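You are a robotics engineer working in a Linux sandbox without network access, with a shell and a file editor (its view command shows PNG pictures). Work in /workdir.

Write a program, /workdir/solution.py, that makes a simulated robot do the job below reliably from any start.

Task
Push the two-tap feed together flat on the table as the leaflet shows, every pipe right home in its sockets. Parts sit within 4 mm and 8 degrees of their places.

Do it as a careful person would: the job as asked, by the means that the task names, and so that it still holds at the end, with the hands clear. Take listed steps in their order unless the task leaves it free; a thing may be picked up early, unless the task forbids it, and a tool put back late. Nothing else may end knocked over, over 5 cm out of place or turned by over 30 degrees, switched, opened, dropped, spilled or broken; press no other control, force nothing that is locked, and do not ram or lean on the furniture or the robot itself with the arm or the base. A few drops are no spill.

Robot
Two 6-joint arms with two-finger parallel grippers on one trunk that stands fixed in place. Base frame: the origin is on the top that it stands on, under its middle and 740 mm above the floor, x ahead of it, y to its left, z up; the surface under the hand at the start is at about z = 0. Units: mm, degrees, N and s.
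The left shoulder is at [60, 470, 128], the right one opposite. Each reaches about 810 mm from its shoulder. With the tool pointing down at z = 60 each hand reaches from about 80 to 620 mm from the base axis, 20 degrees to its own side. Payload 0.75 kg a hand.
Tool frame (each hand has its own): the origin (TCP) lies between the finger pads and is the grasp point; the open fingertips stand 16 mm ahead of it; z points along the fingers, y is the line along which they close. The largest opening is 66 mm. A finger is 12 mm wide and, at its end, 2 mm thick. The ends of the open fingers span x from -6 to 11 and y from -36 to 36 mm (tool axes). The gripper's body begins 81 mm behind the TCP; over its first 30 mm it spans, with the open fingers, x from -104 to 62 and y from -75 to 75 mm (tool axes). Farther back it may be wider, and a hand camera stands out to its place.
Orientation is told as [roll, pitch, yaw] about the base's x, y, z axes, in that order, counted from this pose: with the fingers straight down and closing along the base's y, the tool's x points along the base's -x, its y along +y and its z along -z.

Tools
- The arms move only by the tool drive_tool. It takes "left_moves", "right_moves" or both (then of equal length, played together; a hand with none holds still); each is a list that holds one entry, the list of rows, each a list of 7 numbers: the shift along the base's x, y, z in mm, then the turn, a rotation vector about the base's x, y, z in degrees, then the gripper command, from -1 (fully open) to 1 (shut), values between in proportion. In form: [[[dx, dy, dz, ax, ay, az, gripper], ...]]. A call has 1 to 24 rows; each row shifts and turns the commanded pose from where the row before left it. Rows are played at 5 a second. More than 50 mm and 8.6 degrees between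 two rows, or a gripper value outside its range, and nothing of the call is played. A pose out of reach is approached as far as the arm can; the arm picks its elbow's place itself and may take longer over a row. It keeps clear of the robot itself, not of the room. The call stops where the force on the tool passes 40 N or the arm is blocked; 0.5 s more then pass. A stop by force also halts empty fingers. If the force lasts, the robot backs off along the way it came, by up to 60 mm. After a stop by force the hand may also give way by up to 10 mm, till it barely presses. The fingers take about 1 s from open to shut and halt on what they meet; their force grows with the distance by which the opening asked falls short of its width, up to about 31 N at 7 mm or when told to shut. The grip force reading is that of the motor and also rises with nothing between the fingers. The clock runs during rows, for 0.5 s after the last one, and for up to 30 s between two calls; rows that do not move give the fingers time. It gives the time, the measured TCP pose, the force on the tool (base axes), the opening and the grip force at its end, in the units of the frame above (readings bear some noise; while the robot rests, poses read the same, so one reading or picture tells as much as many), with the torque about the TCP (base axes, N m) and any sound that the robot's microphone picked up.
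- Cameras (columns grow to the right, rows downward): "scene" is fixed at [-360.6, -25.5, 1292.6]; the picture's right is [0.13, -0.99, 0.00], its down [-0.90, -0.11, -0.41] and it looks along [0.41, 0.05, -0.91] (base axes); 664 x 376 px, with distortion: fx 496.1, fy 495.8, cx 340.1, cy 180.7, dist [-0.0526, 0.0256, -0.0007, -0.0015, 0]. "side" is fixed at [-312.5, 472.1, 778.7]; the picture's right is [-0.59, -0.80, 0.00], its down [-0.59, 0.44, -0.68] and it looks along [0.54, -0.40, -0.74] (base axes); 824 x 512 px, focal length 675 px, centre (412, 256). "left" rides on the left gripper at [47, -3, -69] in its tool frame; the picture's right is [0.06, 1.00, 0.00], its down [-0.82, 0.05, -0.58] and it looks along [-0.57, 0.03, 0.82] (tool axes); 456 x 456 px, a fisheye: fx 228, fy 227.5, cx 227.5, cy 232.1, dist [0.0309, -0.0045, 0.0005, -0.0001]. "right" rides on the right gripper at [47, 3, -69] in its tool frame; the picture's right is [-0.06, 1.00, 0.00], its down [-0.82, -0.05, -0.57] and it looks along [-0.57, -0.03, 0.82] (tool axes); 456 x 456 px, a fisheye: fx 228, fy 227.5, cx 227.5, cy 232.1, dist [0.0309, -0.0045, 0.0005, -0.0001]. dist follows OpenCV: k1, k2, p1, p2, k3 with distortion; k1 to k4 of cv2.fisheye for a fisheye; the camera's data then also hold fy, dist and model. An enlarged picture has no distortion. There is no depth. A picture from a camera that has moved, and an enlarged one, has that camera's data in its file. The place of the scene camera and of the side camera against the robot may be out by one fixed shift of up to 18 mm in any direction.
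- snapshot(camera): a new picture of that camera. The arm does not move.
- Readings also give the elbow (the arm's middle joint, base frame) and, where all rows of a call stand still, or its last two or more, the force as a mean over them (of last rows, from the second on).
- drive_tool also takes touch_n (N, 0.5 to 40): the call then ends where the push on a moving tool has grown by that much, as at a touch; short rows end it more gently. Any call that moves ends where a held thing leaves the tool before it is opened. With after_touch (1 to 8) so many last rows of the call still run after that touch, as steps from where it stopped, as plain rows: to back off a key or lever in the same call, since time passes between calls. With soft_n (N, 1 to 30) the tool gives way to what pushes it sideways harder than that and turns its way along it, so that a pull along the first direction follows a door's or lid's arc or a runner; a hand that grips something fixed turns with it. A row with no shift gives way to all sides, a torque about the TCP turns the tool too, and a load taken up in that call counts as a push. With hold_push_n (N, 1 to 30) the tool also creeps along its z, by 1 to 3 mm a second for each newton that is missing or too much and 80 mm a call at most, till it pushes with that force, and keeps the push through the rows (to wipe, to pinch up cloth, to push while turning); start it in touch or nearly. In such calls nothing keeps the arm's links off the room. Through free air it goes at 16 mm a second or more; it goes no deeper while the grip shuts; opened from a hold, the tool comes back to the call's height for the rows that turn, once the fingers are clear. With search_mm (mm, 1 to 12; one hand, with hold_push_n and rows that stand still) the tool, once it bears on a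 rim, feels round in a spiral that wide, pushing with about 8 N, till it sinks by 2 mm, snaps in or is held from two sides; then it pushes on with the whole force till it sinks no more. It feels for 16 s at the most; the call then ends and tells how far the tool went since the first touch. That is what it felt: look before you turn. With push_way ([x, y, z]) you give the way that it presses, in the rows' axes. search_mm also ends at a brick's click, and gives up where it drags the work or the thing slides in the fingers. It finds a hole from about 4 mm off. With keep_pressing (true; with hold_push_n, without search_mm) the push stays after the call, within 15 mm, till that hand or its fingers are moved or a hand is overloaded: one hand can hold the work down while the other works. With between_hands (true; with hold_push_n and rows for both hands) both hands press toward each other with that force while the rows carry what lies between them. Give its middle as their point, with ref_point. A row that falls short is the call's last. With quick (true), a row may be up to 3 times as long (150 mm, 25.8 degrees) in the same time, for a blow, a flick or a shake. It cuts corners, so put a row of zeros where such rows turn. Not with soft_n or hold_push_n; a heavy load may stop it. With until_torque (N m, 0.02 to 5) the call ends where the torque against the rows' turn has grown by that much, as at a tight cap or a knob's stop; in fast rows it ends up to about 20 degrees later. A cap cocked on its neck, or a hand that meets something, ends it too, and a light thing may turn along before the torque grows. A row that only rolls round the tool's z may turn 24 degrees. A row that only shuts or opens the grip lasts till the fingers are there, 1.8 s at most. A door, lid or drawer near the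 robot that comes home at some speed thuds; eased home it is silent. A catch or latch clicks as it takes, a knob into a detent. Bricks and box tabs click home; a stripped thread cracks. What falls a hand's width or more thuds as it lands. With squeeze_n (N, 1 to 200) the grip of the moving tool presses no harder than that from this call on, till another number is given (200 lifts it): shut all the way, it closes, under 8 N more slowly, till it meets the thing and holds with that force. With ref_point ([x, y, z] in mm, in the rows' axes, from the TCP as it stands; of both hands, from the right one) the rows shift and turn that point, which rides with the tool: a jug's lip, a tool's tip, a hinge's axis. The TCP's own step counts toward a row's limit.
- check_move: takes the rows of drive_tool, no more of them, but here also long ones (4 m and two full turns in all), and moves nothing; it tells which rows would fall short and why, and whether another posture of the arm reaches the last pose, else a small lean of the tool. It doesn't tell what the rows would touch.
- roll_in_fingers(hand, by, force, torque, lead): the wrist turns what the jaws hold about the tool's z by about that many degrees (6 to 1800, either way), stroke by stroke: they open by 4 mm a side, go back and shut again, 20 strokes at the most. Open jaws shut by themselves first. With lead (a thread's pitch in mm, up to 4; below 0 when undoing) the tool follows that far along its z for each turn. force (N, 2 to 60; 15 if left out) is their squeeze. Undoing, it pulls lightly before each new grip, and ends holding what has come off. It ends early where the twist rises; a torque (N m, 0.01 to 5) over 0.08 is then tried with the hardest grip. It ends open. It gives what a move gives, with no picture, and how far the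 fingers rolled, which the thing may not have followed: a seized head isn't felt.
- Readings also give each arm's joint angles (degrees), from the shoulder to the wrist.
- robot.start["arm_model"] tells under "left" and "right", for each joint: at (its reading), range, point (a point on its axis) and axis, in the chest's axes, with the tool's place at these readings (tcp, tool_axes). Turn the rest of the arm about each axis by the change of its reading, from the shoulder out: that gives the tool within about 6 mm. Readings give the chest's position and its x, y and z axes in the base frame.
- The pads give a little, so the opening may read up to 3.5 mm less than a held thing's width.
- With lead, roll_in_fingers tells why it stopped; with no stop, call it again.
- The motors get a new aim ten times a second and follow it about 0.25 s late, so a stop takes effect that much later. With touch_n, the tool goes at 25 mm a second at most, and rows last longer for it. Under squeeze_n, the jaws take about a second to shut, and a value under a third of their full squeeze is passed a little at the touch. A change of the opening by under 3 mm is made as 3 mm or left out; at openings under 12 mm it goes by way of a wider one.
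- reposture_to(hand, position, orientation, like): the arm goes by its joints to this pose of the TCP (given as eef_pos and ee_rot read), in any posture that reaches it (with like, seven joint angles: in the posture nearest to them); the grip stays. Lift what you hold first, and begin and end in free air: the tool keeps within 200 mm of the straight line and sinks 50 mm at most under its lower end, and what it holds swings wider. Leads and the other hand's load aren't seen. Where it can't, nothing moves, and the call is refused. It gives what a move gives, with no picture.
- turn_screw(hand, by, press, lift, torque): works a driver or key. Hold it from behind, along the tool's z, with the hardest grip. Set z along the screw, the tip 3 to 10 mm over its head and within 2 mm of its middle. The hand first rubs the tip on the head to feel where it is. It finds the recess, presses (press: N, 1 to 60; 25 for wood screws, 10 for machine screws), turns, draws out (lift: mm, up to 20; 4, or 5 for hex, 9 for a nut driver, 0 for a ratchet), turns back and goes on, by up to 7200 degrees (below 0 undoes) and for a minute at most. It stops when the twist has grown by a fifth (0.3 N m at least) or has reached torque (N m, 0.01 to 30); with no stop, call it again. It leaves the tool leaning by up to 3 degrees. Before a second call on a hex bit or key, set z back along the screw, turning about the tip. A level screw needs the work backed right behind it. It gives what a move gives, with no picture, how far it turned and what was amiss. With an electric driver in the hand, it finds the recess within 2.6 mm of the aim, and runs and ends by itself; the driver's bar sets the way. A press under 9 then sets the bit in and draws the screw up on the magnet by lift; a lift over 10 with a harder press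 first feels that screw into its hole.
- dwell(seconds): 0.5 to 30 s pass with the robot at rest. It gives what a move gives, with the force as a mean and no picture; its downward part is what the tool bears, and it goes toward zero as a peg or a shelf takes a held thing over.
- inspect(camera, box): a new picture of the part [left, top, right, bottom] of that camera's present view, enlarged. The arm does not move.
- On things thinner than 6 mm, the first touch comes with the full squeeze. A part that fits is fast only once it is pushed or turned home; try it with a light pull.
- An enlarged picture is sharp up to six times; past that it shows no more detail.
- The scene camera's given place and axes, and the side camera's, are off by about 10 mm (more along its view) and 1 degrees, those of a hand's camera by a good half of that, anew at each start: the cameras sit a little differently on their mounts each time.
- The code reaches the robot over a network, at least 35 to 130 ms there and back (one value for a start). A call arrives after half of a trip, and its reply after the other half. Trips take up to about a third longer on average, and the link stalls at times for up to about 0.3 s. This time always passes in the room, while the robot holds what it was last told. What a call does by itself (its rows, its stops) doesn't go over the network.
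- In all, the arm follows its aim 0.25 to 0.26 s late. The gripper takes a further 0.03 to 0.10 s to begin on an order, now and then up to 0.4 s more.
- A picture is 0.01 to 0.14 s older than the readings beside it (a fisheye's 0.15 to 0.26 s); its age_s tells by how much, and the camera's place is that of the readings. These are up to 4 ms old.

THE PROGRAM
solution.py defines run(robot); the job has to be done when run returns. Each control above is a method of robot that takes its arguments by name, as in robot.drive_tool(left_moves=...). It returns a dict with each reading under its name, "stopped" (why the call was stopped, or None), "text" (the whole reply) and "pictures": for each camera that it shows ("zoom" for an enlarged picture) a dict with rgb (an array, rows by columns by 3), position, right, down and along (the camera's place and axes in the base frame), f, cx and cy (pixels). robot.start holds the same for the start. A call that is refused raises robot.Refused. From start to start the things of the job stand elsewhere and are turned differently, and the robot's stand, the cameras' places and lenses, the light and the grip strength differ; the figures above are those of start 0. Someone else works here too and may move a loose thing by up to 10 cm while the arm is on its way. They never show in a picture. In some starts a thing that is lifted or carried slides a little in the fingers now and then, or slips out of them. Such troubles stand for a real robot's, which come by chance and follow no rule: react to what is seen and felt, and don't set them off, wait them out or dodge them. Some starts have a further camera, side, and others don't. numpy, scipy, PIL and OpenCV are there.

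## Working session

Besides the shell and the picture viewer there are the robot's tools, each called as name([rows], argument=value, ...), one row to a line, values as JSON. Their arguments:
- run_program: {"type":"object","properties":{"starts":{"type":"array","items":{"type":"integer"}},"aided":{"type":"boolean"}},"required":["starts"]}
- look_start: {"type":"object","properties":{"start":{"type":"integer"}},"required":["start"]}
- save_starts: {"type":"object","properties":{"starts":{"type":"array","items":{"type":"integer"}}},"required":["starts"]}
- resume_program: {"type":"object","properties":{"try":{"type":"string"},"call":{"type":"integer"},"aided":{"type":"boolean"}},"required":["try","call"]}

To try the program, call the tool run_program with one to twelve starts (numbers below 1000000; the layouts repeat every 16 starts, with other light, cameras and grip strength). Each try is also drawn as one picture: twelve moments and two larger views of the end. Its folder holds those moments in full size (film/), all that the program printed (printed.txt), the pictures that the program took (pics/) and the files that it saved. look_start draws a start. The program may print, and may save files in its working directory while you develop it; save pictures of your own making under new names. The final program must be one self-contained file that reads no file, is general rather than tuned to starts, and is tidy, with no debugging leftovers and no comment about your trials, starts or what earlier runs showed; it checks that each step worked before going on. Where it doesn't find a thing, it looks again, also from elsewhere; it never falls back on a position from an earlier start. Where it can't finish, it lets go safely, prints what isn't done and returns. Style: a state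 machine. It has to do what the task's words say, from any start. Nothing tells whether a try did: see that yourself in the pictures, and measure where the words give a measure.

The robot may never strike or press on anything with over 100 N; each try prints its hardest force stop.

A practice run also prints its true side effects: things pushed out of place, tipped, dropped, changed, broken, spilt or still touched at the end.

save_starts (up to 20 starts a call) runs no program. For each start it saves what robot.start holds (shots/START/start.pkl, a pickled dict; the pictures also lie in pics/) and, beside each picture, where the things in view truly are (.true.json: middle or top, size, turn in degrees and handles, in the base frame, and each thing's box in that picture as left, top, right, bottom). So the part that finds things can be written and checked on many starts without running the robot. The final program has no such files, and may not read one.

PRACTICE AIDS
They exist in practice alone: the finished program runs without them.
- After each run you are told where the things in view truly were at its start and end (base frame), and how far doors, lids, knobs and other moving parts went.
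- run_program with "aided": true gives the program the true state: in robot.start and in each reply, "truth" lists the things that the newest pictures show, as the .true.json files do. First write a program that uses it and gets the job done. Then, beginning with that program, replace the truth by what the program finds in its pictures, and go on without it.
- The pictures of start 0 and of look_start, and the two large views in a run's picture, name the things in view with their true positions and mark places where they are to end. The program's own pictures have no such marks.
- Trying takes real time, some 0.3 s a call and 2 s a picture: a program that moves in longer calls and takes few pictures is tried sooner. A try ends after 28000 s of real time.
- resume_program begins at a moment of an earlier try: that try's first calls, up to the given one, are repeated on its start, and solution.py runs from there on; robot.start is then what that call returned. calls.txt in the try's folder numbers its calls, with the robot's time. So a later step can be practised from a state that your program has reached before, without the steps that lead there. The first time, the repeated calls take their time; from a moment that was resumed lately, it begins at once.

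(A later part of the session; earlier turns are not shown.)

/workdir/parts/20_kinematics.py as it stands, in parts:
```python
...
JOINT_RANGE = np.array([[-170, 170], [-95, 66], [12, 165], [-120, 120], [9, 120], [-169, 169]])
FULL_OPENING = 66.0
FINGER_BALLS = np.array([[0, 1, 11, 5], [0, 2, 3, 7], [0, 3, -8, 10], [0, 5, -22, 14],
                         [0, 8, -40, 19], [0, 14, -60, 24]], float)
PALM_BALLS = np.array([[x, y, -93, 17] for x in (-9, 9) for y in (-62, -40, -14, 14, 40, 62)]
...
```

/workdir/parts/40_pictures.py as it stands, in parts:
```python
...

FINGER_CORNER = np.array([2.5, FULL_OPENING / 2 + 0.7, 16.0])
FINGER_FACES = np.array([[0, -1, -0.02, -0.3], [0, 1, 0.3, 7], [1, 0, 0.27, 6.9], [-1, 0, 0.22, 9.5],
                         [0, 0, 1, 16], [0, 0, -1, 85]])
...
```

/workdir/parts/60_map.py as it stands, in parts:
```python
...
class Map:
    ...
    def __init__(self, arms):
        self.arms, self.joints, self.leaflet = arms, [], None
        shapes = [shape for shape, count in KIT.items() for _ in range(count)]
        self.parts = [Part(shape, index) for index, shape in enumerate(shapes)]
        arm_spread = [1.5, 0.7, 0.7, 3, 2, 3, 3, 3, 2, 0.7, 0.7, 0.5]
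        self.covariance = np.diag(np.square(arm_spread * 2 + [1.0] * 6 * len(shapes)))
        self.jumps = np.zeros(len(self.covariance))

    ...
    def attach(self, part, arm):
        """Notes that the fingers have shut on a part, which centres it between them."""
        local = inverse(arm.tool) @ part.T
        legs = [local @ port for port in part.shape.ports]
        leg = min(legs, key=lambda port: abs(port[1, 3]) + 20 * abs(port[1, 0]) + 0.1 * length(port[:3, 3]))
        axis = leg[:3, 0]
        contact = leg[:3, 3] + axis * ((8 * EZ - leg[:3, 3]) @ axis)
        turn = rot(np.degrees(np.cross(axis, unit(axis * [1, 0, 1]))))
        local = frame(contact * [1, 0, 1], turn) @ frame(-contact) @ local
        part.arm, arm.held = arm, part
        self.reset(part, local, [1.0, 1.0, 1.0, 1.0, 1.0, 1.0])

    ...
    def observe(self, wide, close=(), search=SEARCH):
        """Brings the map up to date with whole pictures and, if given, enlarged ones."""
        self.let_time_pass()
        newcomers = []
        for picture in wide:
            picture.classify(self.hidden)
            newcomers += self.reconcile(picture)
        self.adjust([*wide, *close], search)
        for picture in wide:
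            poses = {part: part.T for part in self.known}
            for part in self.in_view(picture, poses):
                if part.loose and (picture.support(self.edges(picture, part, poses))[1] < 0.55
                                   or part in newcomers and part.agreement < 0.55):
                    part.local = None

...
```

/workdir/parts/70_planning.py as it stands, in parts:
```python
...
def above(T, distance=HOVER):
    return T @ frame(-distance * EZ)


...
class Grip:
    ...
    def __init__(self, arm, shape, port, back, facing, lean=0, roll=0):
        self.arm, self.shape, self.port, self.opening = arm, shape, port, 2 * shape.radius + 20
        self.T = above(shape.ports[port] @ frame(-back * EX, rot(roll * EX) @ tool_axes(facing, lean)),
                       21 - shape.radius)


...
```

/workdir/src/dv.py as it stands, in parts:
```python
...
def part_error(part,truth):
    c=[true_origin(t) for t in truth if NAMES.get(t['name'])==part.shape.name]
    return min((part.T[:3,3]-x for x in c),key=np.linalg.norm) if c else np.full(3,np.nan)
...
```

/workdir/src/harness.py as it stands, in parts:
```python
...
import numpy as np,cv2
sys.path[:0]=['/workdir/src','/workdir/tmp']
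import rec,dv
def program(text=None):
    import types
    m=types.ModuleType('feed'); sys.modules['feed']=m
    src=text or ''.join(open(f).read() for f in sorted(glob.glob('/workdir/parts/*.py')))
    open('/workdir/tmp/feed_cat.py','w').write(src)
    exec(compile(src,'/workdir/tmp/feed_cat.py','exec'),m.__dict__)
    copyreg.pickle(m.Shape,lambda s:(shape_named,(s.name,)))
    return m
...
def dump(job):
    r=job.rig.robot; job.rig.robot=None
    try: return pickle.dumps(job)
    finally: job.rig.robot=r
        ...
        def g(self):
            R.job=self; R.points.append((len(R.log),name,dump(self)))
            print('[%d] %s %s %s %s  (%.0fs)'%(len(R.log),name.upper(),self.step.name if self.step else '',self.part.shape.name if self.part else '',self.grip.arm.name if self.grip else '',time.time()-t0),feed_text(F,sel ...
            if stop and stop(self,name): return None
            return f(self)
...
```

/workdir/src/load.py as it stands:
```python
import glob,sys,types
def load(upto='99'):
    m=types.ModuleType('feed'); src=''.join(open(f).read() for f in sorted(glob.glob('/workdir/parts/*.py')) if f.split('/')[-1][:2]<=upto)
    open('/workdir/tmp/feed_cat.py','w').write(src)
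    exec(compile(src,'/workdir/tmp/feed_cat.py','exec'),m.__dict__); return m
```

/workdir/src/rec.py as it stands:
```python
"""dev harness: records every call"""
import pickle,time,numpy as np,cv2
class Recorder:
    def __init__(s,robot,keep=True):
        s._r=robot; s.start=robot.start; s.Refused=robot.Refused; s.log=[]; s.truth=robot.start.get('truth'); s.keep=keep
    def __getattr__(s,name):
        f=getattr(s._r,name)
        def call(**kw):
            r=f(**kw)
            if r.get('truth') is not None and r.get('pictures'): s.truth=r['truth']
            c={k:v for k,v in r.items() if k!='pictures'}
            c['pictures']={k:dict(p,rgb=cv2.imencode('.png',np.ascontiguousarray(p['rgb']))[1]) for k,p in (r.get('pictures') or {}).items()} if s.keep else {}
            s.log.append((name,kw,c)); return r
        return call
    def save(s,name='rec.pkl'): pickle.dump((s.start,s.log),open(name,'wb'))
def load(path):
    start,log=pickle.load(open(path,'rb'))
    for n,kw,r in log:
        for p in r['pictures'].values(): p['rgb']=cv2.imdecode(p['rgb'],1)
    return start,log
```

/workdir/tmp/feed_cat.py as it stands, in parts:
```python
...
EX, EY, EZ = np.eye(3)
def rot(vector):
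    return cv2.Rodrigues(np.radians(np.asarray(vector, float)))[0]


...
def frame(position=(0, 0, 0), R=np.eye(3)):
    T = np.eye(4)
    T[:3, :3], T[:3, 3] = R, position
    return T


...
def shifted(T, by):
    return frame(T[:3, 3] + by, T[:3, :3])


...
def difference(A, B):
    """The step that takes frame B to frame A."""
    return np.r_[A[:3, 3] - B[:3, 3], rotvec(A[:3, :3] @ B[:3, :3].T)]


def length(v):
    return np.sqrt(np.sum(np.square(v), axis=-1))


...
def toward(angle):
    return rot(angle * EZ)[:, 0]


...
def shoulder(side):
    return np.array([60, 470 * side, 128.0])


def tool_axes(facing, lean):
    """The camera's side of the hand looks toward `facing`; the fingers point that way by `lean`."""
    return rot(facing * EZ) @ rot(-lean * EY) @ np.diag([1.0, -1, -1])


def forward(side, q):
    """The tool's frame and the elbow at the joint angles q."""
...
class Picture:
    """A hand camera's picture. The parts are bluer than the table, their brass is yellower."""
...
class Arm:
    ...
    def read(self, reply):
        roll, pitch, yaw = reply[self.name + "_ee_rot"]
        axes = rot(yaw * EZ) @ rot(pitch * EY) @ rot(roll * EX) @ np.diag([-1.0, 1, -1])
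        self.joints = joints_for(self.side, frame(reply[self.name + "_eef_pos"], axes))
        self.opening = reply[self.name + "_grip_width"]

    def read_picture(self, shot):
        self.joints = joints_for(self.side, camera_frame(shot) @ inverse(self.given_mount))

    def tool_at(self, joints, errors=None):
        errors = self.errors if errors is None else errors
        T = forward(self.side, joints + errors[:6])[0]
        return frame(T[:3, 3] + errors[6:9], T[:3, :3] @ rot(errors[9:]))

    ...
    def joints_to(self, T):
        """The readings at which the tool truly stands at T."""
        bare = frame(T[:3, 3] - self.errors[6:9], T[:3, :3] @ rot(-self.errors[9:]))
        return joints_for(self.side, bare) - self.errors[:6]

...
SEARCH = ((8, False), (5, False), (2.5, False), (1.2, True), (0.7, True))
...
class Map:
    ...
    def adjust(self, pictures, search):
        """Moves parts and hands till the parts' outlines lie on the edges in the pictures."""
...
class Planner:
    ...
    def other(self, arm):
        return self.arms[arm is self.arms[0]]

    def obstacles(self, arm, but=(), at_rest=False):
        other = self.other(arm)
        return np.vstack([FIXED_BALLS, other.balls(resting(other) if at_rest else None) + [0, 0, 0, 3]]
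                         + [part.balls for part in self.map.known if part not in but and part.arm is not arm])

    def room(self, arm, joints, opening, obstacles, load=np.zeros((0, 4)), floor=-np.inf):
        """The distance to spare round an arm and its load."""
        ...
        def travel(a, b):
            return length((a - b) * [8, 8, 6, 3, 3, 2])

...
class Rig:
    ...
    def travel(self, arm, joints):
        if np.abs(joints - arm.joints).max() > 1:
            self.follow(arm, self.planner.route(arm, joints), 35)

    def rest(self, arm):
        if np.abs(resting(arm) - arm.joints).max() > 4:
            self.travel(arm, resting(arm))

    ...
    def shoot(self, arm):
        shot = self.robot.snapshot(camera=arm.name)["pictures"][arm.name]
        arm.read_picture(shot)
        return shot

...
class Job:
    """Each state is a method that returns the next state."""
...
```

View /workdir/tmp/a.png

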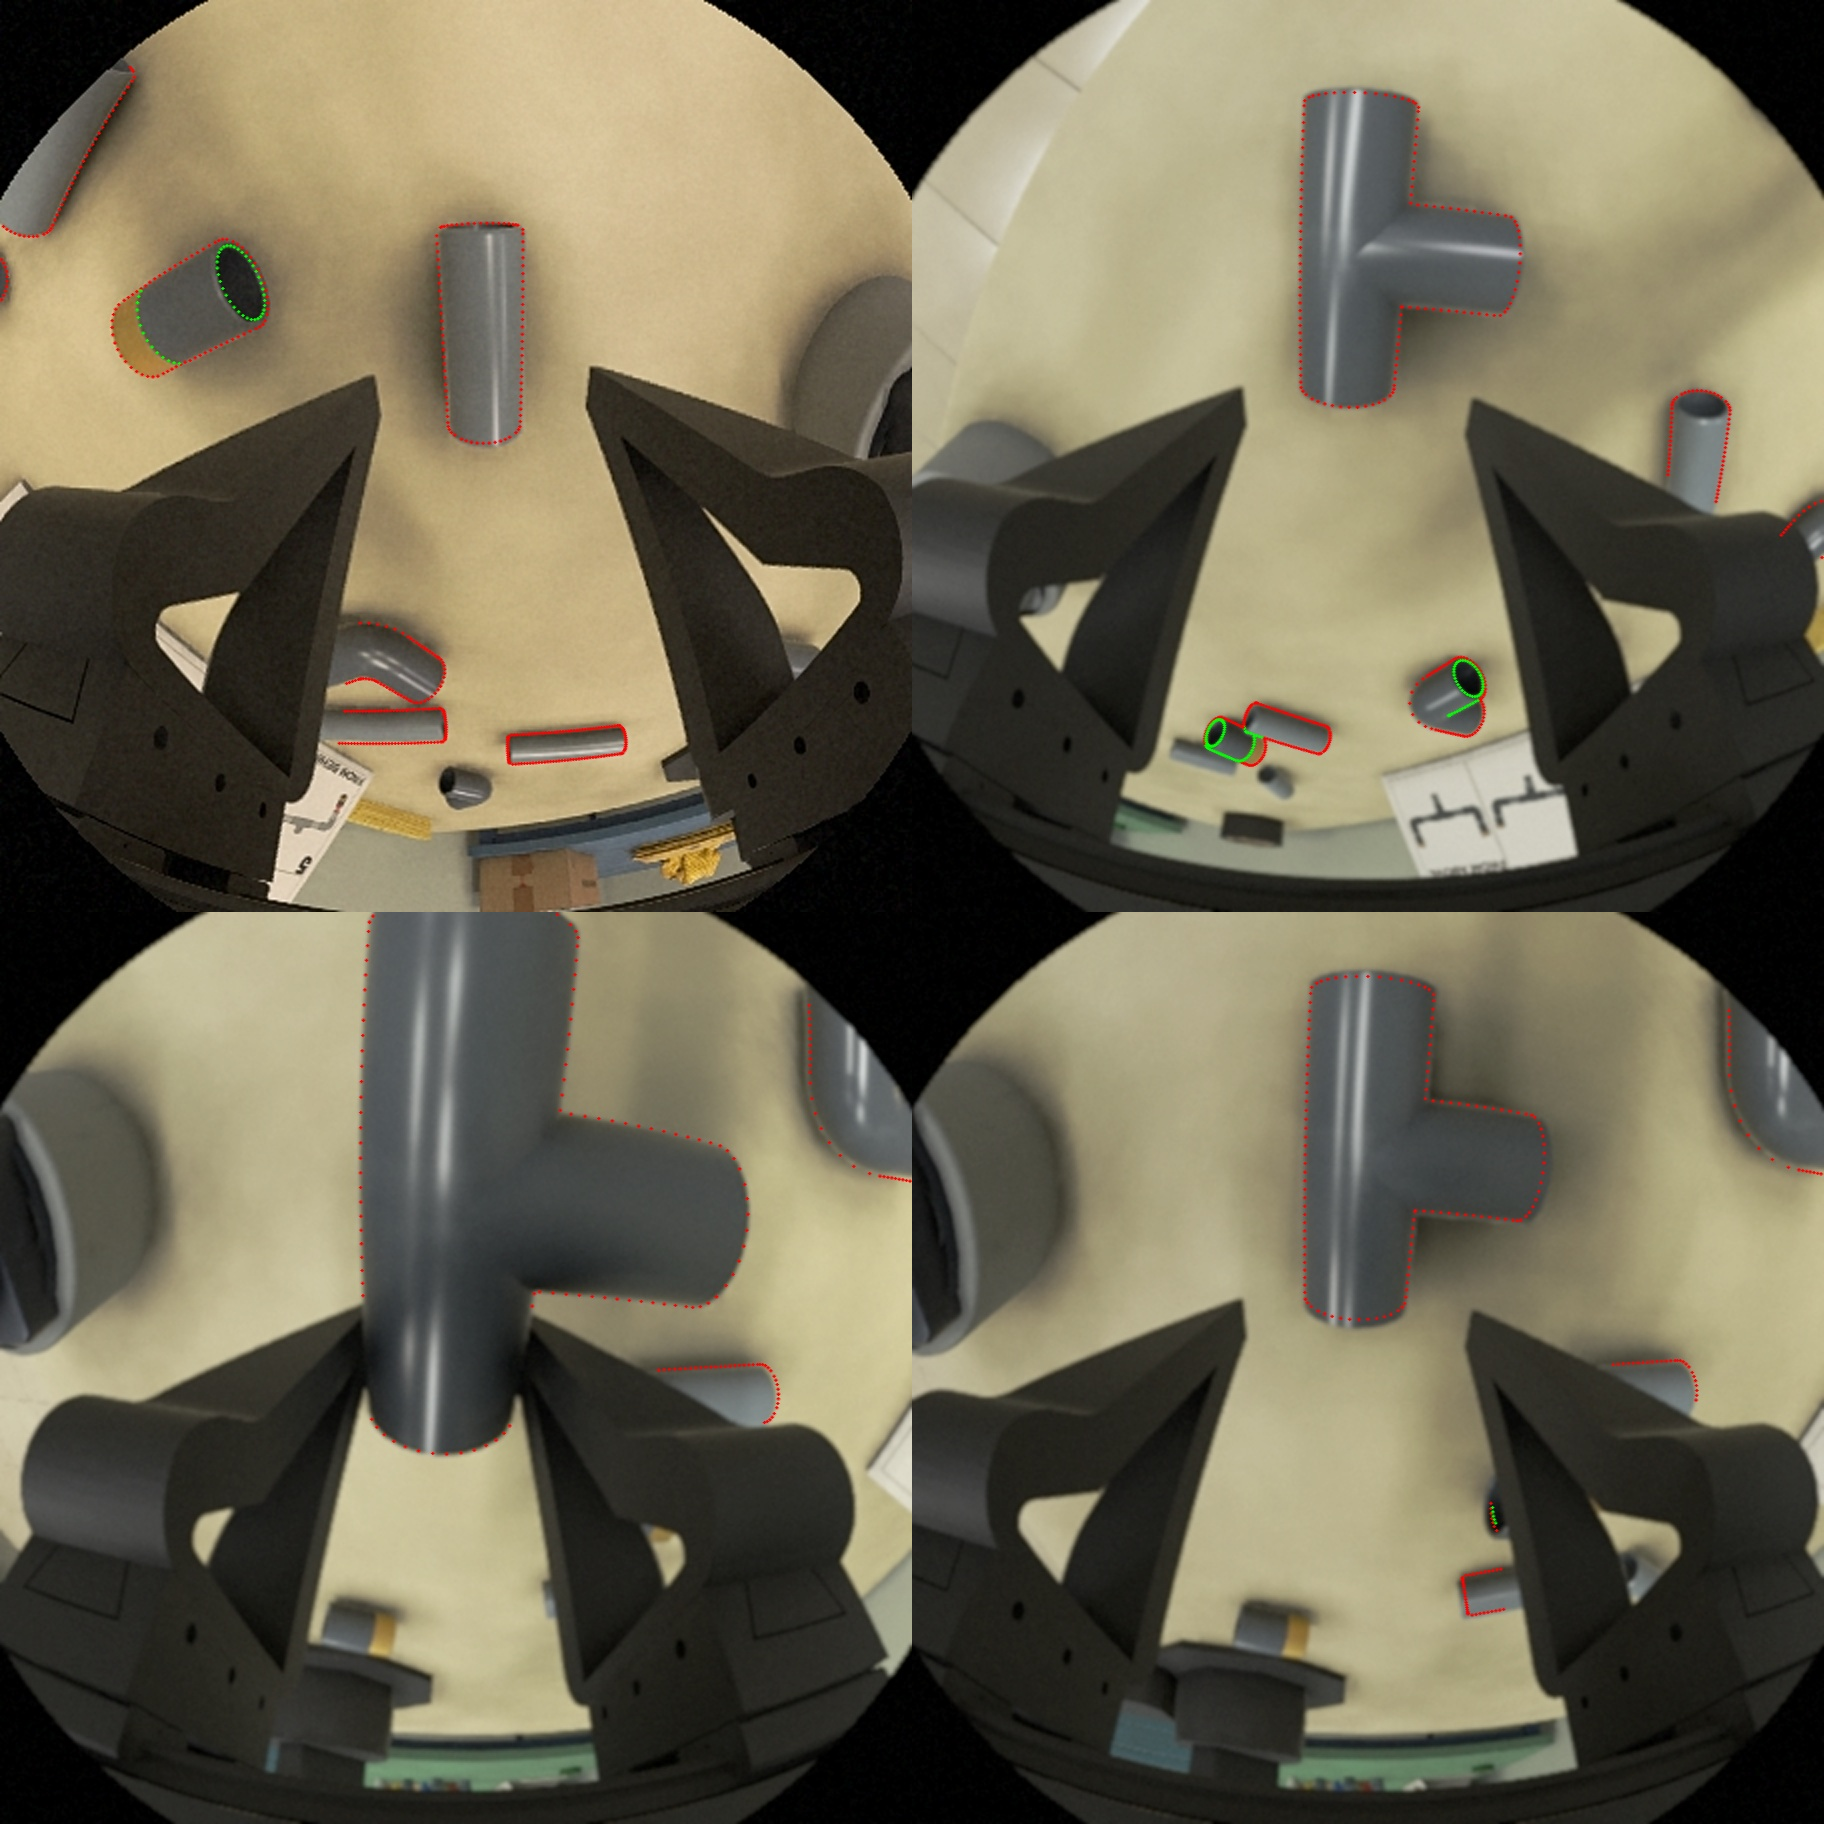

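```bash
cd /workdir; cat > solution.py <<'EOF'
import sys; sys.path.insert(0,'/workdir/src')
import harness,numpy as np
def patch(F,R):
    def decide(self):
        rng=np.random.default_rng(1); P=self.planner
        for arm in self.arms:
            self.rig.rest(P.other(arm)); n=0
            while n<30:
                T=F.frame((rng.uniform(30,340),arm.side*rng.uniform(-130,330),rng.uniform(80,130)),F.tool_axes(rng.uniform(-180,180),rng.choice([0,25])))
                q=arm.joints_to(T)
                if P.room(arm,q,66,P.obstacles(arm),floor=32)<20: continue
                self.rig.travel(arm,q); self.rig.shoot(arm); n+=1
    F.Job.decide=decide
def run(robot): harness.run(robot,verbose=0,patch=patch)
EOF
```

```text
(no output)
```

run_program(starts=[0,11,1], aided=true)

```text
start 0: the program ran to its end; ended at 386 s after 192 calls; force stops 0; side effects: none; picture: runs/015_start0/film.png
truly, at the start (base frame, mm): feed tee middle [64.0, 223.0, 16.0], turned -48.0 degrees; long pipe middle [350.0, 149.0, 13.0], turned -107.0 degrees; feed elbow middle [363.0, 329.0, 16.0], turned -63.0 degrees; short pipe middle [262.0, -229.0, 13.0], turned -74.0 degrees; brass-ended socket middle [248.0, -142.0, 16.0], turned -98.0 degrees; long pipe middle [233.0, 259.0, 13.0], turned -115.0 degrees; feed elbow middle [299.0, 60.0, 16.0], turned 11.0 degrees; short pipe middle [363.0, -237.0, 13.0], turned -126.0 degrees; brass-ended socket middle [107.0, -290.0, 16.0], turned -109.0 degrees; short pipe middle [164.0, -86.0, 13.0], turned -172.0 degrees; folding rule middle [538.0, 420.0, 17.0], turned -78.0 degrees; two-tap feed leaflet middle [535.0, 70.0, 133.0], turned -91.0 degrees
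truly, at the end (base frame, mm): feed tee middle [64.0, 223.0, 16.0], turned -48.0 degrees; long pipe middle [350.0, 149.0, 13.0], turned -107.0 degrees; feed elbow middle [363.0, 329.0, 16.0], turned -63.0 degrees; short pipe middle [262.0, -229.0, 13.0], turned -74.0 degrees; brass-ended socket middle [248.0, -142.0, 16.0], turned -98.0 degrees; long pipe middle [233.0, 259.0, 13.0], turned -115.0 degrees; feed elbow middle [299.0, 60.0, 16.0], turned 11.0 degrees; short pipe middle [363.0, -237.0, 13.0], turned -126.0 degrees; brass-ended socket middle [107.0, -290.0, 16.0], turned -109.0 degrees; short pipe middle [164.0, -86.0, 13.0], turned -172.0 degrees; two-tap feed leaflet middle [535.0, 70.0, 133.0], turned -91.0 degrees; folding rule middle [538.0, 420.0, 17.0], turned -78.0 degrees
[0] CALIBRATE     (0s) 
[26] SURVEY     (28s) 
[51] DECIDE     (63s) 
END calls 192 setbacks 0 known 10 leaflet [444.  72.] X0 150.0

start 11: the program ran to its end; ended at 388 s after 190 calls; force stops 0; side effects: none; picture: runs/015_start11/film.png
truly, at the start (base frame, mm): feed tee middle [258.0, -97.0, 16.0], turned -165.0 degrees; long pipe middle [304.0, 65.0, 13.0], turned -70.0 degrees; feed elbow middle [118.0, 185.0, 16.0], turned 72.0 degrees; short pipe middle [335.0, -179.0, 13.0], turned -73.0 degrees; brass-ended socket middle [217.0, -184.0, 16.0], turned -106.0 degrees; long pipe middle [227.0, 133.0, 13.0], turned -87.0 degrees; feed elbow middle [151.0, 54.0, 16.0], turned -168.0 degrees; short pipe middle [241.0, -361.0, 13.0], turned -77.0 degrees; brass-ended socket middle [85.0, -228.0, 16.0], turned -98.0 degrees; short pipe middle [4.0, -121.0, 13.0], turned 178.0 degrees; two-tap feed leaflet middle [514.0, -25.0, 133.0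], turned -84.0 degrees; duct tape middle [538.0, -550.0, 24.0], turned -90.0 degrees
truly, at the end (base frame, mm): feed tee middle [258.0, -97.0, 16.0], turned -165.0 degrees; long pipe middle [304.0, 65.0, 13.0], turned -70.0 degrees; feed elbow middle [118.0, 185.0, 16.0], turned 72.0 degrees; short pipe middle [335.0, -179.0, 13.0], turned -73.0 degrees; brass-ended socket middle [217.0, -184.0, 16.0], turned -106.0 degrees; long pipe middle [227.0, 133.0, 13.0], turned -87.0 degrees; feed elbow middle [151.0, 54.0, 16.0], turned -168.0 degrees; short pipe middle [241.0, -361.0, 13.0], turned -77.0 degrees; brass-ended socket middle [85.0, -228.0, 16.0], turned -98.0 degrees; short pipe middle [4.0, -121.0, 13.0], turned 178.0 degrees; two-tap feed leaflet middle [514.0, -25.0, 133.0], turned -84.0 degrees; folding rule middle [538.0, 420.0, 17.0], turned -78.0 degrees
[0] CALIBRATE     (0s) 
[26] SURVEY     (29s) 
[50] DECIDE     (63s) 
END calls 190 setbacks 0 known 10 leaflet [420. -40.] X0 150.0

start 1: the program ran to its end; ended at 387 s after 193 calls; force stops 0; side effects: none; picture: runs/015_start1/film.png
truly, at the start (base frame, mm): feed tee middle [159.0, 35.0, 16.0], turned 117.0 degrees; long pipe middle [121.0, -206.0, 13.0], turned 109.0 degrees; feed elbow middle [131.0, -328.0, 16.0], turned -133.0 degrees; short pipe middle [21.0, 207.0, 13.0], turned 58.0 degrees; brass-ended socket middle [115.0, 140.0, 16.0], turned 110.0 degrees; long pipe middle [4.0, -323.0, 13.0], turned 112.0 degrees; feed elbow middle [60.0, -102.0, 16.0], turned 175.0 degrees; short pipe middle [113.0, 318.0, 13.0], turned 71.0 degrees; brass-ended socket middle [239.0, 246.0, 16.0], turned 101.0 degrees; short pipe middle [240.0, 112.0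, 13.0], turned 24.0 degrees
truly, at the end (base frame, mm): feed tee middle [159.0, 35.0, 16.0], turned 117.0 degrees; long pipe middle [121.0, -206.0, 13.0], turned 109.0 degrees; feed elbow middle [131.0, -328.0, 16.0], turned -133.0 degrees; short pipe middle [21.0, 207.0, 13.0], turned 58.0 degrees; brass-ended socket middle [115.0, 140.0, 16.0], turned 110.0 degrees; long pipe middle [4.0, -323.0, 13.0], turned 112.0 degrees; feed elbow middle [60.0, -102.0, 16.0], turned 175.0 degrees; short pipe middle [113.0, 318.0, 13.0], turned 71.0 degrees; brass-ended socket middle [239.0, 246.0, 16.0], turned 101.0 degrees; short pipe middle [240.0, 112.0, 13.0], turned 24.0 degrees
[0] CALIBRATE     (0s) 
[26] SURVEY     (28s) 
[51] DECIDE     (63s) 
END calls 193 setbacks 0 known 10 leaflet [-148.  -12.] X0 170.0
```

```bash
cd /workdir
cat > tmp/truepose.py <<'EOF'
import sys,pickle,gzip; sys.path.insert(0,'src')
import harness,rec; from dv import *
F=harness.program(); out={}
for path in sys.argv[1:]:
    st,log=rec.load(path+'/rec.pkl'); pts=pickle.load(gzip.open(path+'/points.pkl')); call,_,blob=pts[-1]
    job=pickle.loads(blob); M=job.map; A={a.name:a for a in job.arms}; T=[t for _,_,r in log for t in r.get('truth') or []]
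    base={p:F.shifted(p.local,-part_error(p,T)) for p in M.parts}; e0={a:a.errors.copy() for a in job.arms}
    print(path,np.array([part_error(p,T)[:2] for p in M.parts]).T,e0.values())
    for a in job.arms: a.read(st)
    res=[]; 
    for i,(n,kw,r) in enumerate(log):
        if n=='drive_tool':
            prev={a:a.joints for a in job.arms}
            for a in job.arms: a.read(r)
            continue
        a=A[kw['camera']]; shot=r['pictures'][a.name]; a.read_picture(shot)
        for p in M.parts: p.local=base[p].copy()
        a.errors=e0[a].copy(); M.covariance=np.diag(np.square(([1e-3]*6+[10]*3+[2]*3)*2+[.3,.3,.05,.05,.05,.7]*10))
        p=F.Picture(shot,a); M.adjust([p],((14,False),(10,False))+F.SEARCH+F.SEARCH[-1:])
        good=sum(x.seen>40 and x.agreement>0.55 for x in M.parts)
        S=np.r_[np.arange(6,12)]+a.slots.start
        res.append(dict(arm=a.name,side=a.side,q=a.joints,tool=a.tool,cov=M.covariance[np.ix_(S,S)],good=good,i=i,dq=a.joints-prev[a],e0=e0[a],ekf=a.tool_at(a.joints,e0[a])))
        a.errors=e0[a].copy()
    out[path]=res
pickle.dump(out,open('tmp/truepose.pkl','wb'))
EOF
time python tmp/truepose.py runs/015_start{0,11,1}
cat > tmp/kfit.py <<'EOF'
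import sys,pickle; sys.path.insert(0,'src')
import harness; from dv import *
from scipy.optimize import least_squares
F=harness.program(); D=pickle.load(open('tmp/truepose.pkl','rb')); np.set_printoptions(precision=2)
def grav(side,q):
    T,el=F.forward(side,q); sh=F.shoulder(side); wr=T[:3,3]-200*T[:3,2]; hc=T[:3,3]-120*T[:3,2]
    u=F.toward(-side*q[0]); lever=lambda p,o:(p-o)@u/300
    t3=0.5*lever((el+wr)/2,el)+0.5*lever(hc,el)
    t2=0.25*lever((sh+el)/2,sh)+0.375*(lever((el+wr)/2,sh)+lever(hc,sh))
    return t2,t3,lever(hc,wr)*3
def model(x,d,m):
    q=d['q']+x[:6]; g=grav(d['side'],d['q'])
    if 'g' in m: q=q+[0,x[12]*g[0],x[13]*g[1],0,x[14]*g[2],0]
    if 'b' in m: q=q+x[15:21]*np.sign(d['dq'])
    if 's' in m: q=q+x[21:27]*(d['q']-[30,20,60,0,80,0])/100
    T=F.forward(d['side'],q)[0]
    return F.frame(T[:3,3]+x[6:9]+T[:3,:3]@x[27:30]*('m' in m),T[:3,:3]@F.rot(x[9:12]))
for path,res in D.items():
  for arm in('left','right'):
    R=[d for d in res if d['arm']==arm and d['good']>=2]
    def resid(x,m,raw=False):
        o=[]
        for d in R:
            e=F.difference(d['tool'],model(x,d,m)); e2=np.r_[e[:3],d['tool'][:3,:3].T@e[3:]]
            o.append(e if raw else np.linalg.solve(np.linalg.cholesky(d['cov']+np.diag([.09]*3+[.0025]*3)),e2))
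        return np.array(o) if raw else np.r_[np.ravel(o),x/np.array([3]*6+[3]*3+[1]*3+[2]*3+[.5]*6+[1]*6+[2]*3)]
    E=np.array([F.difference(d['tool'],d['ekf']) for d in R if d['tool'][2,3]<150]); print(path,arm,len(R),'ekf mean',E.mean(0),'sd',E.std(0))
    for m in sys.argv[1:]:
        s=least_squares(resid,np.zeros(30),args=(m,),loss='soft_l1',max_nfev=12); e=resid(s.x,m,True)
        print('  %-5s cost %5.0f'%(m,s.cost),1.48*np.median(np.abs(e),0),s.x[:12],*[s.x[a:b] for k,a,b in(('g',12,15),('b',15,21),('s',21,27),('m',27,30)) if k in m])
EOF
time python tmp/kfit.py - g b m
```

```text
runs/015_start0 [[-0.9  0.3  2.1  2.   2.1  3.1  2.1  3.3  2.6  3.1]
 [-0.6  1.1  0.3  3.2 -0.2 -2.7 -2.8 -2.  -2.5 -3.4]] dict_values([array([-0.1, -1.1,  0.4,  1.8,  0.9,  0.5,  2.3, -0. , -0.4,  0.6,  1. ,  0.6]), array([ 1.4, -1.2,  0.8, -2. , -1.9, -0.6, -2. ,  0. , -3. , -1.2,  0.6, -0.1])])
runs/015_start11 [[-2.6 -1.9 -1.7 -2.  -2.3 -2.1 -1.8 -1.8 -1.9 -2.4]
 [-2.8 -2.2 -2.8 -2.9 -2.2 -2.1 -2.6 -3.  -2.8 -3.6]] dict_values([array([ 1. , -0.7, -0. , -0.6,  0.4,  4.5, -0.7, -1.8, -1.6,  1. ,  1.4, -0.1]), array([ 1.6, -1.4,  0.7, -2.6,  0.2,  2.7, -1.2,  1.8, -4.4, -0.1,  0.6, -0.1])])
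runs/015_start1 [[ 0.1  1.3  1.5  0.5  2.7 -1.6  0.4 -2.1 -0.6 -1.2]
 [ 0.2 -1.7 -2.3 -1.  -1.2  1.   1.7  1.4  0.5  1.5]] dict_values([array([ 0.9, -1. ,  0.4, -1.1,  0.2, -0.7, -0. ,  0.3, -0.6,  0.3,  0.6,  0.1]), array([ 2. , -0.9,  0.5, -1.1, -2.5, -2.7, -2.1, -1.6, -1. , -0.5,  0.2, -0.3])])
runs/015_start0 left 41 ekf mean [ 3.08 -0.21 -3.59 -0.21  0.3   0.04] sd [3.6  4.17 1.83 0.75 0.75 0.29]
  -     cost   611 [4.29 4.73 0.85 0.78 0.73 0.17] [-1.07 -0.52  0.07  2.37  0.65 -0.97  0.27 -0.44 -1.3  -0.26  0.9   0.1 ]
  g     cost   589 [3.8  4.93 0.91 0.74 0.59 0.17] [-1.04 -1.4   1.2   2.35  0.67 -0.94  1.23 -2.03 -2.37 -0.25  0.82  0.1 ] [ 0.52 -1.02 -0.15]
  b     cost   601 [4.1  4.76 1.11 0.78 0.64 0.15] [-1.13 -0.58  0.1   2.39  0.64 -1.02  0.02 -0.59 -1.51 -0.3   0.89  0.11] [-0.    0.02 -0.02  0.06 -0.01 -0.01]
  m     cost   102 [0.63 0.69 0.34 0.11 0.18 0.09] [-0.84 -0.24  0.15  2.43  0.28 -0.93  1.57  0.91 -0.37 -0.09  0.21  0.06] [5.14 0.58 0.36]
runs/015_start0 right 42 ekf mean [-0.52  2.44 -3.12 -0.27 -0.03 -0.46] sd [4.31 3.78 3.35 0.84 0.69 0.22]
  -     cost   769 [5.89 5.26 1.66 0.83 0.95 0.13] [ 0.15  0.21 -0.17 -1.67 -2.11 -1.56 -9.83  1.47 -0.78 -0.28  0.94 -0.06]
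  g     cost   719 [4.89 4.67 2.05 0.86 0.82 0.15] [ 0.27 -2.23  1.28 -1.64 -2.12 -1.47 -6.37  5.34 -4.08 -0.28  0.78 -0.06] [ 1.19 -0.27 -0.02]
  b     cost   756 [5.48 5.16 1.85 0.74 0.89 0.15] [ 0.2   0.16 -0.13 -1.68 -2.19 -1.42 -9.84  1.13 -1.   -0.32  0.89 -0.14] [-0.06 -0.03 -0.05  0.05 -0.    0.04]
  m     cost   173 [1.2  0.55 0.6  0.23 0.41 0.08] [ 0.59  0.25  0.08 -1.67 -2.32 -1.11 -6.38  1.17 -0.18 -0.27  0.02 -0.01] [5.79 0.75 0.45]
runs/015_start11 left 37 ekf mean [ 5.07  2.39 -1.71 -0.01  0.18  0.32] sd [3.92 4.67 1.92 0.63 0.57 0.2 ]
  -     cost   570 [4.33 5.88 1.65 0.83 0.81 0.17] [-0.16 -0.36 -0.63 -0.2   0.66  3.81 -2.05 -1.22 -3.99  0.35  1.6   0.13]
  g     cost   545 [3.79 5.75 2.04 0.92 0.69 0.16] [-0.03 -1.81  0.33 -0.24  0.55  3.56  0.07 -3.93 -5.67  0.4   1.5  -0.26] [ 0.71 -0.14 -0.31]
  b     cost   575 [4.7  5.79 1.23 0.79 0.82 0.16] [ 0.05 -0.12 -0.38 -0.19  0.29  1.94 -0.37 -0.63 -0.77  0.4   1.62 -1.87] [-0.05  0.01 -0.03  0.06 -0.03  0.01]
  m     cost    73 [0.69 0.68 0.71 0.21 0.22 0.12] [ 0.15  0.01 -0.32 -0.27  0.03  2.02 -0.53  0.6  -0.07  0.51  0.75 -1.94] [ 5.69 -0.38  1.12]
runs/015_start11 right 42 ekf mean [ 4.59  2.88 -1.57 -0.08 -0.08 -0.22] sd [4.78 3.92 3.62 0.52 0.44 0.17]
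  -     cost   809 [6.8  5.03 1.58 0.87 1.12 0.12] [ 0.47  0.31 -0.97 -2.27  0.31  1.47 -3.84  1.29 -2.9   0.53  1.21  0.15]
  g     cost   767 [5.87 4.8  1.55 0.82 0.96 0.14] [ 0.65 -1.54  0.37 -2.25  0.3   1.91 -0.6   4.96 -4.36  0.46  1.   -0.12] [ 1.07 -0.43 -0.42]
  b     cost   801 [6.93 5.04 1.6  0.78 1.07 0.14] [ 0.5   0.3  -0.88 -2.29  0.2   1.23 -3.8   1.14 -2.59  0.53  1.15  0.42] [-0.02  0.    0.    0.08 -0.   -0.06]
  m     cost   113 [1.09 0.41 0.29 0.11 0.31 0.09] [ 0.86  0.32 -0.52 -2.3  -0.16  0.99 -1.18  1.11 -0.45  0.42  0.34  0.95] [ 5.59 -0.05  1.47]
runs/015_start1 left 41 ekf mean [ 2.82 -2.82 -1.54 -0.11  0.12 -0.4 ] sd [3.88 4.36 1.84 0.59 0.63 0.21]
  -     cost   688 [4.4  5.11 1.35 0.86 0.72 0.11] [-0.05 -0.43  0.1  -1.09 -0.09 -1.85 -3.91 -3.36  0.54 -0.47  0.86  0.18]
  g     cost   677 [4.23 5.   1.16 0.89 0.64 0.1 ] [-0.02 -0.89  1.36 -1.11  0.01 -1.82 -3.48 -4.02 -0.25 -0.46  0.79  0.17] [ 0.3  -1.62 -0.1 ]
  b     cost   673 [4.27 5.14 1.04 0.74 0.61 0.13] [ 0.03 -0.41  0.02 -1.12 -0.09 -1.77 -3.99 -2.89  0.34 -0.43  0.76  0.17] [-0.03  0.06  0.05  0.1   0.01  0.03]
  m     cost    85 [0.54 0.4  0.46 0.1  0.23 0.12] [ 0.37  0.03 -0.36 -1.04 -0.1  -1.45 -1.99  0.25 -0.38 -0.46  0.1   0.17] [ 5.41 -0.92  0.32]
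runs/015_start1 right 33 ekf mean [ 1.12  1.39 -1.16  0.05 -0.04 -0.39] sd [5.74 4.99 3.16 0.65 0.56 0.22]
  -     cost   565 [6.49 4.89 1.83 0.79 0.92 0.17] [ 0.55  0.09 -0.16 -0.53 -2.65 -2.26 -7.72 -0.42  0.11  0.26  0.51 -1.74]
  g     cost   527 [5.23 5.18 1.66 0.74 0.72 0.26] [  0.23  -1.15   1.03  -0.71  -2.42  -1.84 -10.01   2.44  -2.17   0.31   0.36  -2.39] [ 0.74 -1.26  0.36]
  b     cost   592 [5.5  4.97 1.99 0.81 1.12 0.18] [ 0.84  0.01  0.06 -0.27 -2.69 -2.01 -4.16 -0.3   0.41  0.2   0.43 -1.85] [-0.04  0.05 -0.02 -0.03  0.02 -0.09]
  m     cost    72 [0.49 0.66 0.55 0.14 0.23 0.1 ] [  0.36   0.28  -0.26  -0.76  -2.88  -1.1  -10.24  -0.42   0.04   0.26  -0.38  -3.08] [ 5.58 -0.21  0.43]
real	0m55.241s
user	1m12.873s
sys	0m0.386s

real	0m58.642s
user	0m58.586s
sys	0m0.080s
```

```bash
cd /workdir; sed -i "s/return F.frame(T\[:3,3\]+x\[6:9\]+/return F.frame(T[:3,3]+x[6:9]*('B' in m)+/; s/\[2\]\*3)\]$/[8]*3)]/" tmp/kfit.py; sed -i "s/; print(path,arm,len(R),'ekf mean',E.mean(0),'sd',E.std(0))/; print(path,arm,len(R))/" tmp/kfit.py; time python tmp/kfit.py m mg mgB mgs
```

```text
runs/015_start0 left 41
  m     cost   124 [0.7  0.77 0.39 0.1  0.16 0.11] [-1.06 -0.26  0.17  2.37  0.29 -1.07  0.   -0.   -0.   -0.13  0.2   0.09] [4.96 0.69 0.69]
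  mg    cost   120 [0.69 0.73 0.43 0.09 0.13 0.1 ] [-1.05 -0.38  0.43  2.35  0.3  -1.03  0.    0.   -0.   -0.13  0.22  0.11] [ 0.1  -0.35  0.2 ] [4.9  0.68 0.9 ]
  mgB   cost    97 [0.66 0.62 0.37 0.1  0.14 0.1 ] [-0.83 -0.47  0.41  2.42  0.3  -0.87  1.74  0.48 -0.73 -0.08  0.21  0.11] [ 0.14 -0.23  0.07] [5.12 0.61 0.29]
  mgs   cost   111 [0.57 0.49 0.46 0.07 0.14 0.1 ] [-1.   -0.31  0.85  2.36  0.13 -1.05 -0.   -0.   -0.   -0.14  0.2   0.11] [ 0.01 -0.58  0.15] [-0.16 -0.21 -0.29  0.19 -0.07 -0.08] [5.06 0.74 0.13]
runs/015_start0 right 42
  m     cost   402 [3.4  1.44 0.38 0.26 0.99 0.18] [ 1.2   0.11  0.41 -1.27 -2.41 -0.66  0.   -0.    0.   -0.4   0.01 -0.07] [ 5.89  0.4  -0.15]
  mg    cost   376 [2.95 1.36 0.36 0.38 0.87 0.17] [ 1.18 -0.38  0.55 -1.25 -2.38 -0.68  0.    0.    0.   -0.41 -0.06 -0.07] [ 0.36 -0.07 -0.22] [5.66 0.3  0.77]
  mgB   cost   149 [0.6  0.73 0.88 0.25 0.28 0.1 ] [ 0.29  0.32 -0.05 -1.79 -2.4  -0.94 -9.4   1.56  1.7  -0.27  0.1  -0.43] [0.04 0.05 0.23] [5.11 0.64 2.11]
  mgs   cost   364 [3.07 1.27 0.44 0.42 0.87 0.18] [ 1.08 -0.22  0.95 -1.25 -2.52 -0.52  0.   -0.    0.   -0.37 -0.08 -0.25] [ 0.14 -0.21 -0.53] [ 0.28 -0.07 -0.39  0.38 -0.16 -0.12] [5.58 0.46 0.34]
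runs/015_start11 left 37
  m     cost    83 [0.75 0.84 0.78 0.19 0.23 0.12] [ 0.19 -0.06 -0.16 -0.28 -0.02  2.04 -0.    0.    0.    0.52  0.73 -1.95] [ 5.84 -0.36  0.94]
  mg    cost    62 [0.55 0.58 0.5  0.18 0.18 0.12] [ 0.18 -0.15 -0.09 -0.26  0.02  3.71 -0.    0.   -0.    0.48  0.82 -0.27] [ 0.14 -0.17  0.08] [ 5.41 -0.2   0.78]
  mgB   cost    58 [0.49 0.62 0.48 0.18 0.18 0.12] [ 0.15  0.06 -0.3  -0.26  0.1   3.7  -0.52  0.72 -0.7   0.48  0.81 -0.26] [ 0.05 -0.19  0.08] [ 5.56 -0.22  0.37]
  mgs   cost   228 [1.72 2.38 0.8  0.36 0.25 0.13] [ 0.2  -0.05 -0.06 -0.21  0.03  1.94  0.   -0.    0.    0.45  1.02 -1.92] [-0.02 -0.14 -0.27] [-0.25 -0.01 -0.1   0.77  0.17 -0.08] [ 2.74 -0.12  0.69]
runs/015_start11 right 42
  m     cost   170 [1.64 0.56 0.31 0.16 0.43 0.12] [ 1.05  0.42 -0.59 -2.23 -0.19  1.06 -0.   -0.   -0.    0.39  0.36  1.02] [ 5.52 -0.02  1.63]
  mg    cost   164 [1.58 0.49 0.29 0.14 0.42 0.12] [ 1.03  0.48 -0.73 -2.22 -0.15  2.26  0.   -0.    0.    0.42  0.33 -0.2 ] [-0.09  0.14  0.13] [ 5.78 -0.17  1.98]
  mgB   cost    71 [0.37 0.34 0.34 0.1  0.17 0.06] [ 0.58  0.05 -0.28 -2.39 -0.1   1.55 -2.95  2.5  -1.33  0.47  0.31  0.17] [ 0.12 -0.23  0.08] [ 5.68 -0.14  1.35]
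  mgs   cost   166 [1.29 0.57 0.29 0.13 0.38 0.12] [ 1.09  0.55 -0.62 -2.24 -0.24  1.93  0.    0.   -0.    0.4   0.29  0.15] [-0.13  0.11  0.05] [-0.14 -0.08 -0.1   0.04 -0.04 -0.03] [ 6.02 -0.12  1.47]
runs/015_start1 left 41
  m     cost   114 [0.45 0.59 0.52 0.12 0.15 0.13] [ 0.6  -0.04 -0.16 -0.99 -0.17 -1.32  0.    0.   -0.   -0.4   0.09  0.13] [ 5.48 -0.9   0.22]
  mg    cost   111 [0.49 0.59 0.44 0.12 0.15 0.13] [ 0.6  -0.13 -0.27 -0.99 -0.17 -1.33 -0.   -0.   -0.   -0.4   0.08  0.13] [ 0.08  0.18 -0.12] [ 5.44 -0.91  0.31]
  mgB   cost    83 [0.55 0.35 0.44 0.11 0.23 0.11] [ 0.37  0.05 -0.35 -1.04 -0.11 -1.48 -2.02  0.3  -0.29 -0.46  0.1   0.14] [-0.02 -0.03  0.02] [ 5.41 -0.92  0.37]
  mgs   cost   106 [0.53 0.61 0.44 0.12 0.16 0.09] [ 0.53 -0.46 -0.25 -0.99 -0.05 -1.45 -0.   -0.   -0.   -0.4   0.18 -0.02] [ 0.39 -0.01  0.56] [ 0.22 -0.26  0.12 -0.64  0.39  0.02] [ 5.7  -1.03  0.89]
runs/015_start1 right 33
  m     cost   339 [3.4  1.98 1.2  0.2  0.86 0.17] [ 1.36 -0.09  0.54 -0.28 -3.05 -2.46  0.    0.    0.    0.09 -0.42 -0.96] [ 6.03  0.2  -0.79]
  mg    cost   323 [2.79 1.59 1.17 0.24 0.92 0.15] [ 1.36 -0.45  0.07 -0.25 -2.98 -2.52 -0.   -0.    0.    0.1  -0.54 -0.88] [ 0.31  0.69 -0.61] [ 5.53  0.26 -0.08]
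  mgB   cost    70 [0.49 0.64 0.49 0.13 0.21 0.09] [  0.32   0.41  -0.55  -0.77  -2.91  -1.18 -10.73  -0.63   0.36   0.27  -0.35  -3.03] [-0.07  0.33  0.03] [ 5.61 -0.19  0.54]
  mgs   cost   317 [3.13 1.03 1.16 0.26 0.92 0.15] [ 1.2  -0.38  0.57 -0.24 -2.75 -1.76 -0.   -0.    0.    0.08 -0.52 -1.64] [ 0.03  0.08 -0.2 ] [ 0.5   0.21 -0.31 -0.19  0.26  0.03] [5.14 0.18 1.32]
real	0m58.799s
user	0m58.555s
sys	0m0.170s
```

```bash
cd /workdir; python - <<'EOF'
def sub(p,*pairs):
    s=open(p).read()
    for a,b in pairs:
        assert a in s,(p,a); s=s.replace(a,b)
    open(p,'w').write(s)
sub('parts/40_pictures.py',("np.array([2.5, FULL_OPENING / 2 + 0.7, 16.0])","np.array([8.0, FULL_OPENING / 2 + 0.5, 16.0])"),("[1, 0, 0.27, 6.9], [-1, 0, 0.22, 9.5]","[1, 0, 0.27, 12.4], [-1, 0, 0.22, 4]"))
sub('parts/20_kinematics.py',('''FULL_OPENING = 66.0
FINGER_BALLS = np.array([[0, 1, 11, 5], [0, 2, 3, 7], [0, 3, -8, 10], [0, 5, -22, 14],
                         [0, 8, -40, 19], [0, 14, -60, 24]], float)''','''FULL_OPENING, PAD_X = 66.0, 3.5
FINGER_BALLS = np.array([[PAD_X, *ball] for ball in
                         [(1, 11, 5), (2, 3, 7), (3, -8, 10), (5, -22, 14), (8, -40, 19), (14, -60, 24)]])'''))
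sub('parts/70_planning.py',('''        self.T = above(shape.ports[port] @ frame(-back * EX, rot(roll * EX) @ tool_axes(facing, lean)),
                       21 - shape.radius)''','''        self.T = (shape.ports[port] @ frame(-back * EX, rot(roll * EX) @ tool_axes(facing, lean))
                  @ frame((-PAD_X, 0, shape.radius - 21)))'''))
sub('parts/60_map.py',("((8 * EZ - leg[:3, 3]) @ axis)","(([PAD_X, 0, 7] - leg[:3, 3]) @ axis)"),("[1.5, 0.7, 0.7, 3, 2, 3, 3, 3, 2, 0.7, 0.7, 0.5]","[1.2, 0.5, 0.5, 2.5, 2, 2.5, 5, 2.5, 1.5, 0.6, 0.6, 0.4]"),
('''                if part.loose and (picture.support''','''                near = length(part.T[:3, 3] - picture.eye) < 1.7 * picture.eye[2]
                if part.loose and near and (picture.support'''),
('''                                   or part in newcomers''','''                                            or part in newcomers'''))
open('src/ed.py','w').write('''def sub(p,*pairs):
    p='/workdir/parts/'+[f for f in __import__('os').listdir('/workdir/parts') if f.startswith(str(p))][0]
    s=open(p).read()
    for a,b in pairs:
        assert s.count(a)==1,(p,s.count(a),a); s=s.replace(a,b)
    open(p,'w').write(s)
def between(p,a,b,new):
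    p='/workdir/parts/'+[f for f in __import__('os').listdir('/workdir/parts') if f.startswith(str(p))][0]
    s=open(p).read(); i=s.index(a); j=s.index(b,i+1) if b else len(s)
    open(p,'w').write(s[:i]+new+s[j:])
''')
EOF
cat > solution.py <<'EOF'
import sys; sys.path.insert(0,'/workdir/src')
import harness
def run(robot): harness.run(robot,verbose=2)
EOF
python tmp/plan.py 0 5 6 12
```

```text
0 10 leaf [438.5  71.7] X0 150.0 hull 149 [14.7 14.7 14.7 14.7  7.3  7.3  9.9  9.9  7.2] [25, 25, 25, 25, 25, 25, 25, 25, 25] 0.9s []
5 10 leaf [-76.5 -37. ] X0 210.0 hull 107 [14.7 14.7 14.7 14.7  7.3  7.3 14.7 14.7  0.5] [25, 25, 25, 25, 25, 25, 25, 25, 25] 1.2s []
6 10 leaf [ 408.  -117.8] X0 130.0 hull 129 [14.7 14.7 14.7 14.7  3.6  3.6  3.6  3.6  2.2] [25, 25, 25, 25, 25, 25, 25, 25, 25] 1.2s []
12 10 leaf [379.6 -43.9] X0 150.0 hull 149 [14.7 14.7 14.7 14.7  7.3  7.3  9.9  9.9 -0.9] [25, 25, 25, 25, 25, 25, 25, 25, 17] 1.1s []
```

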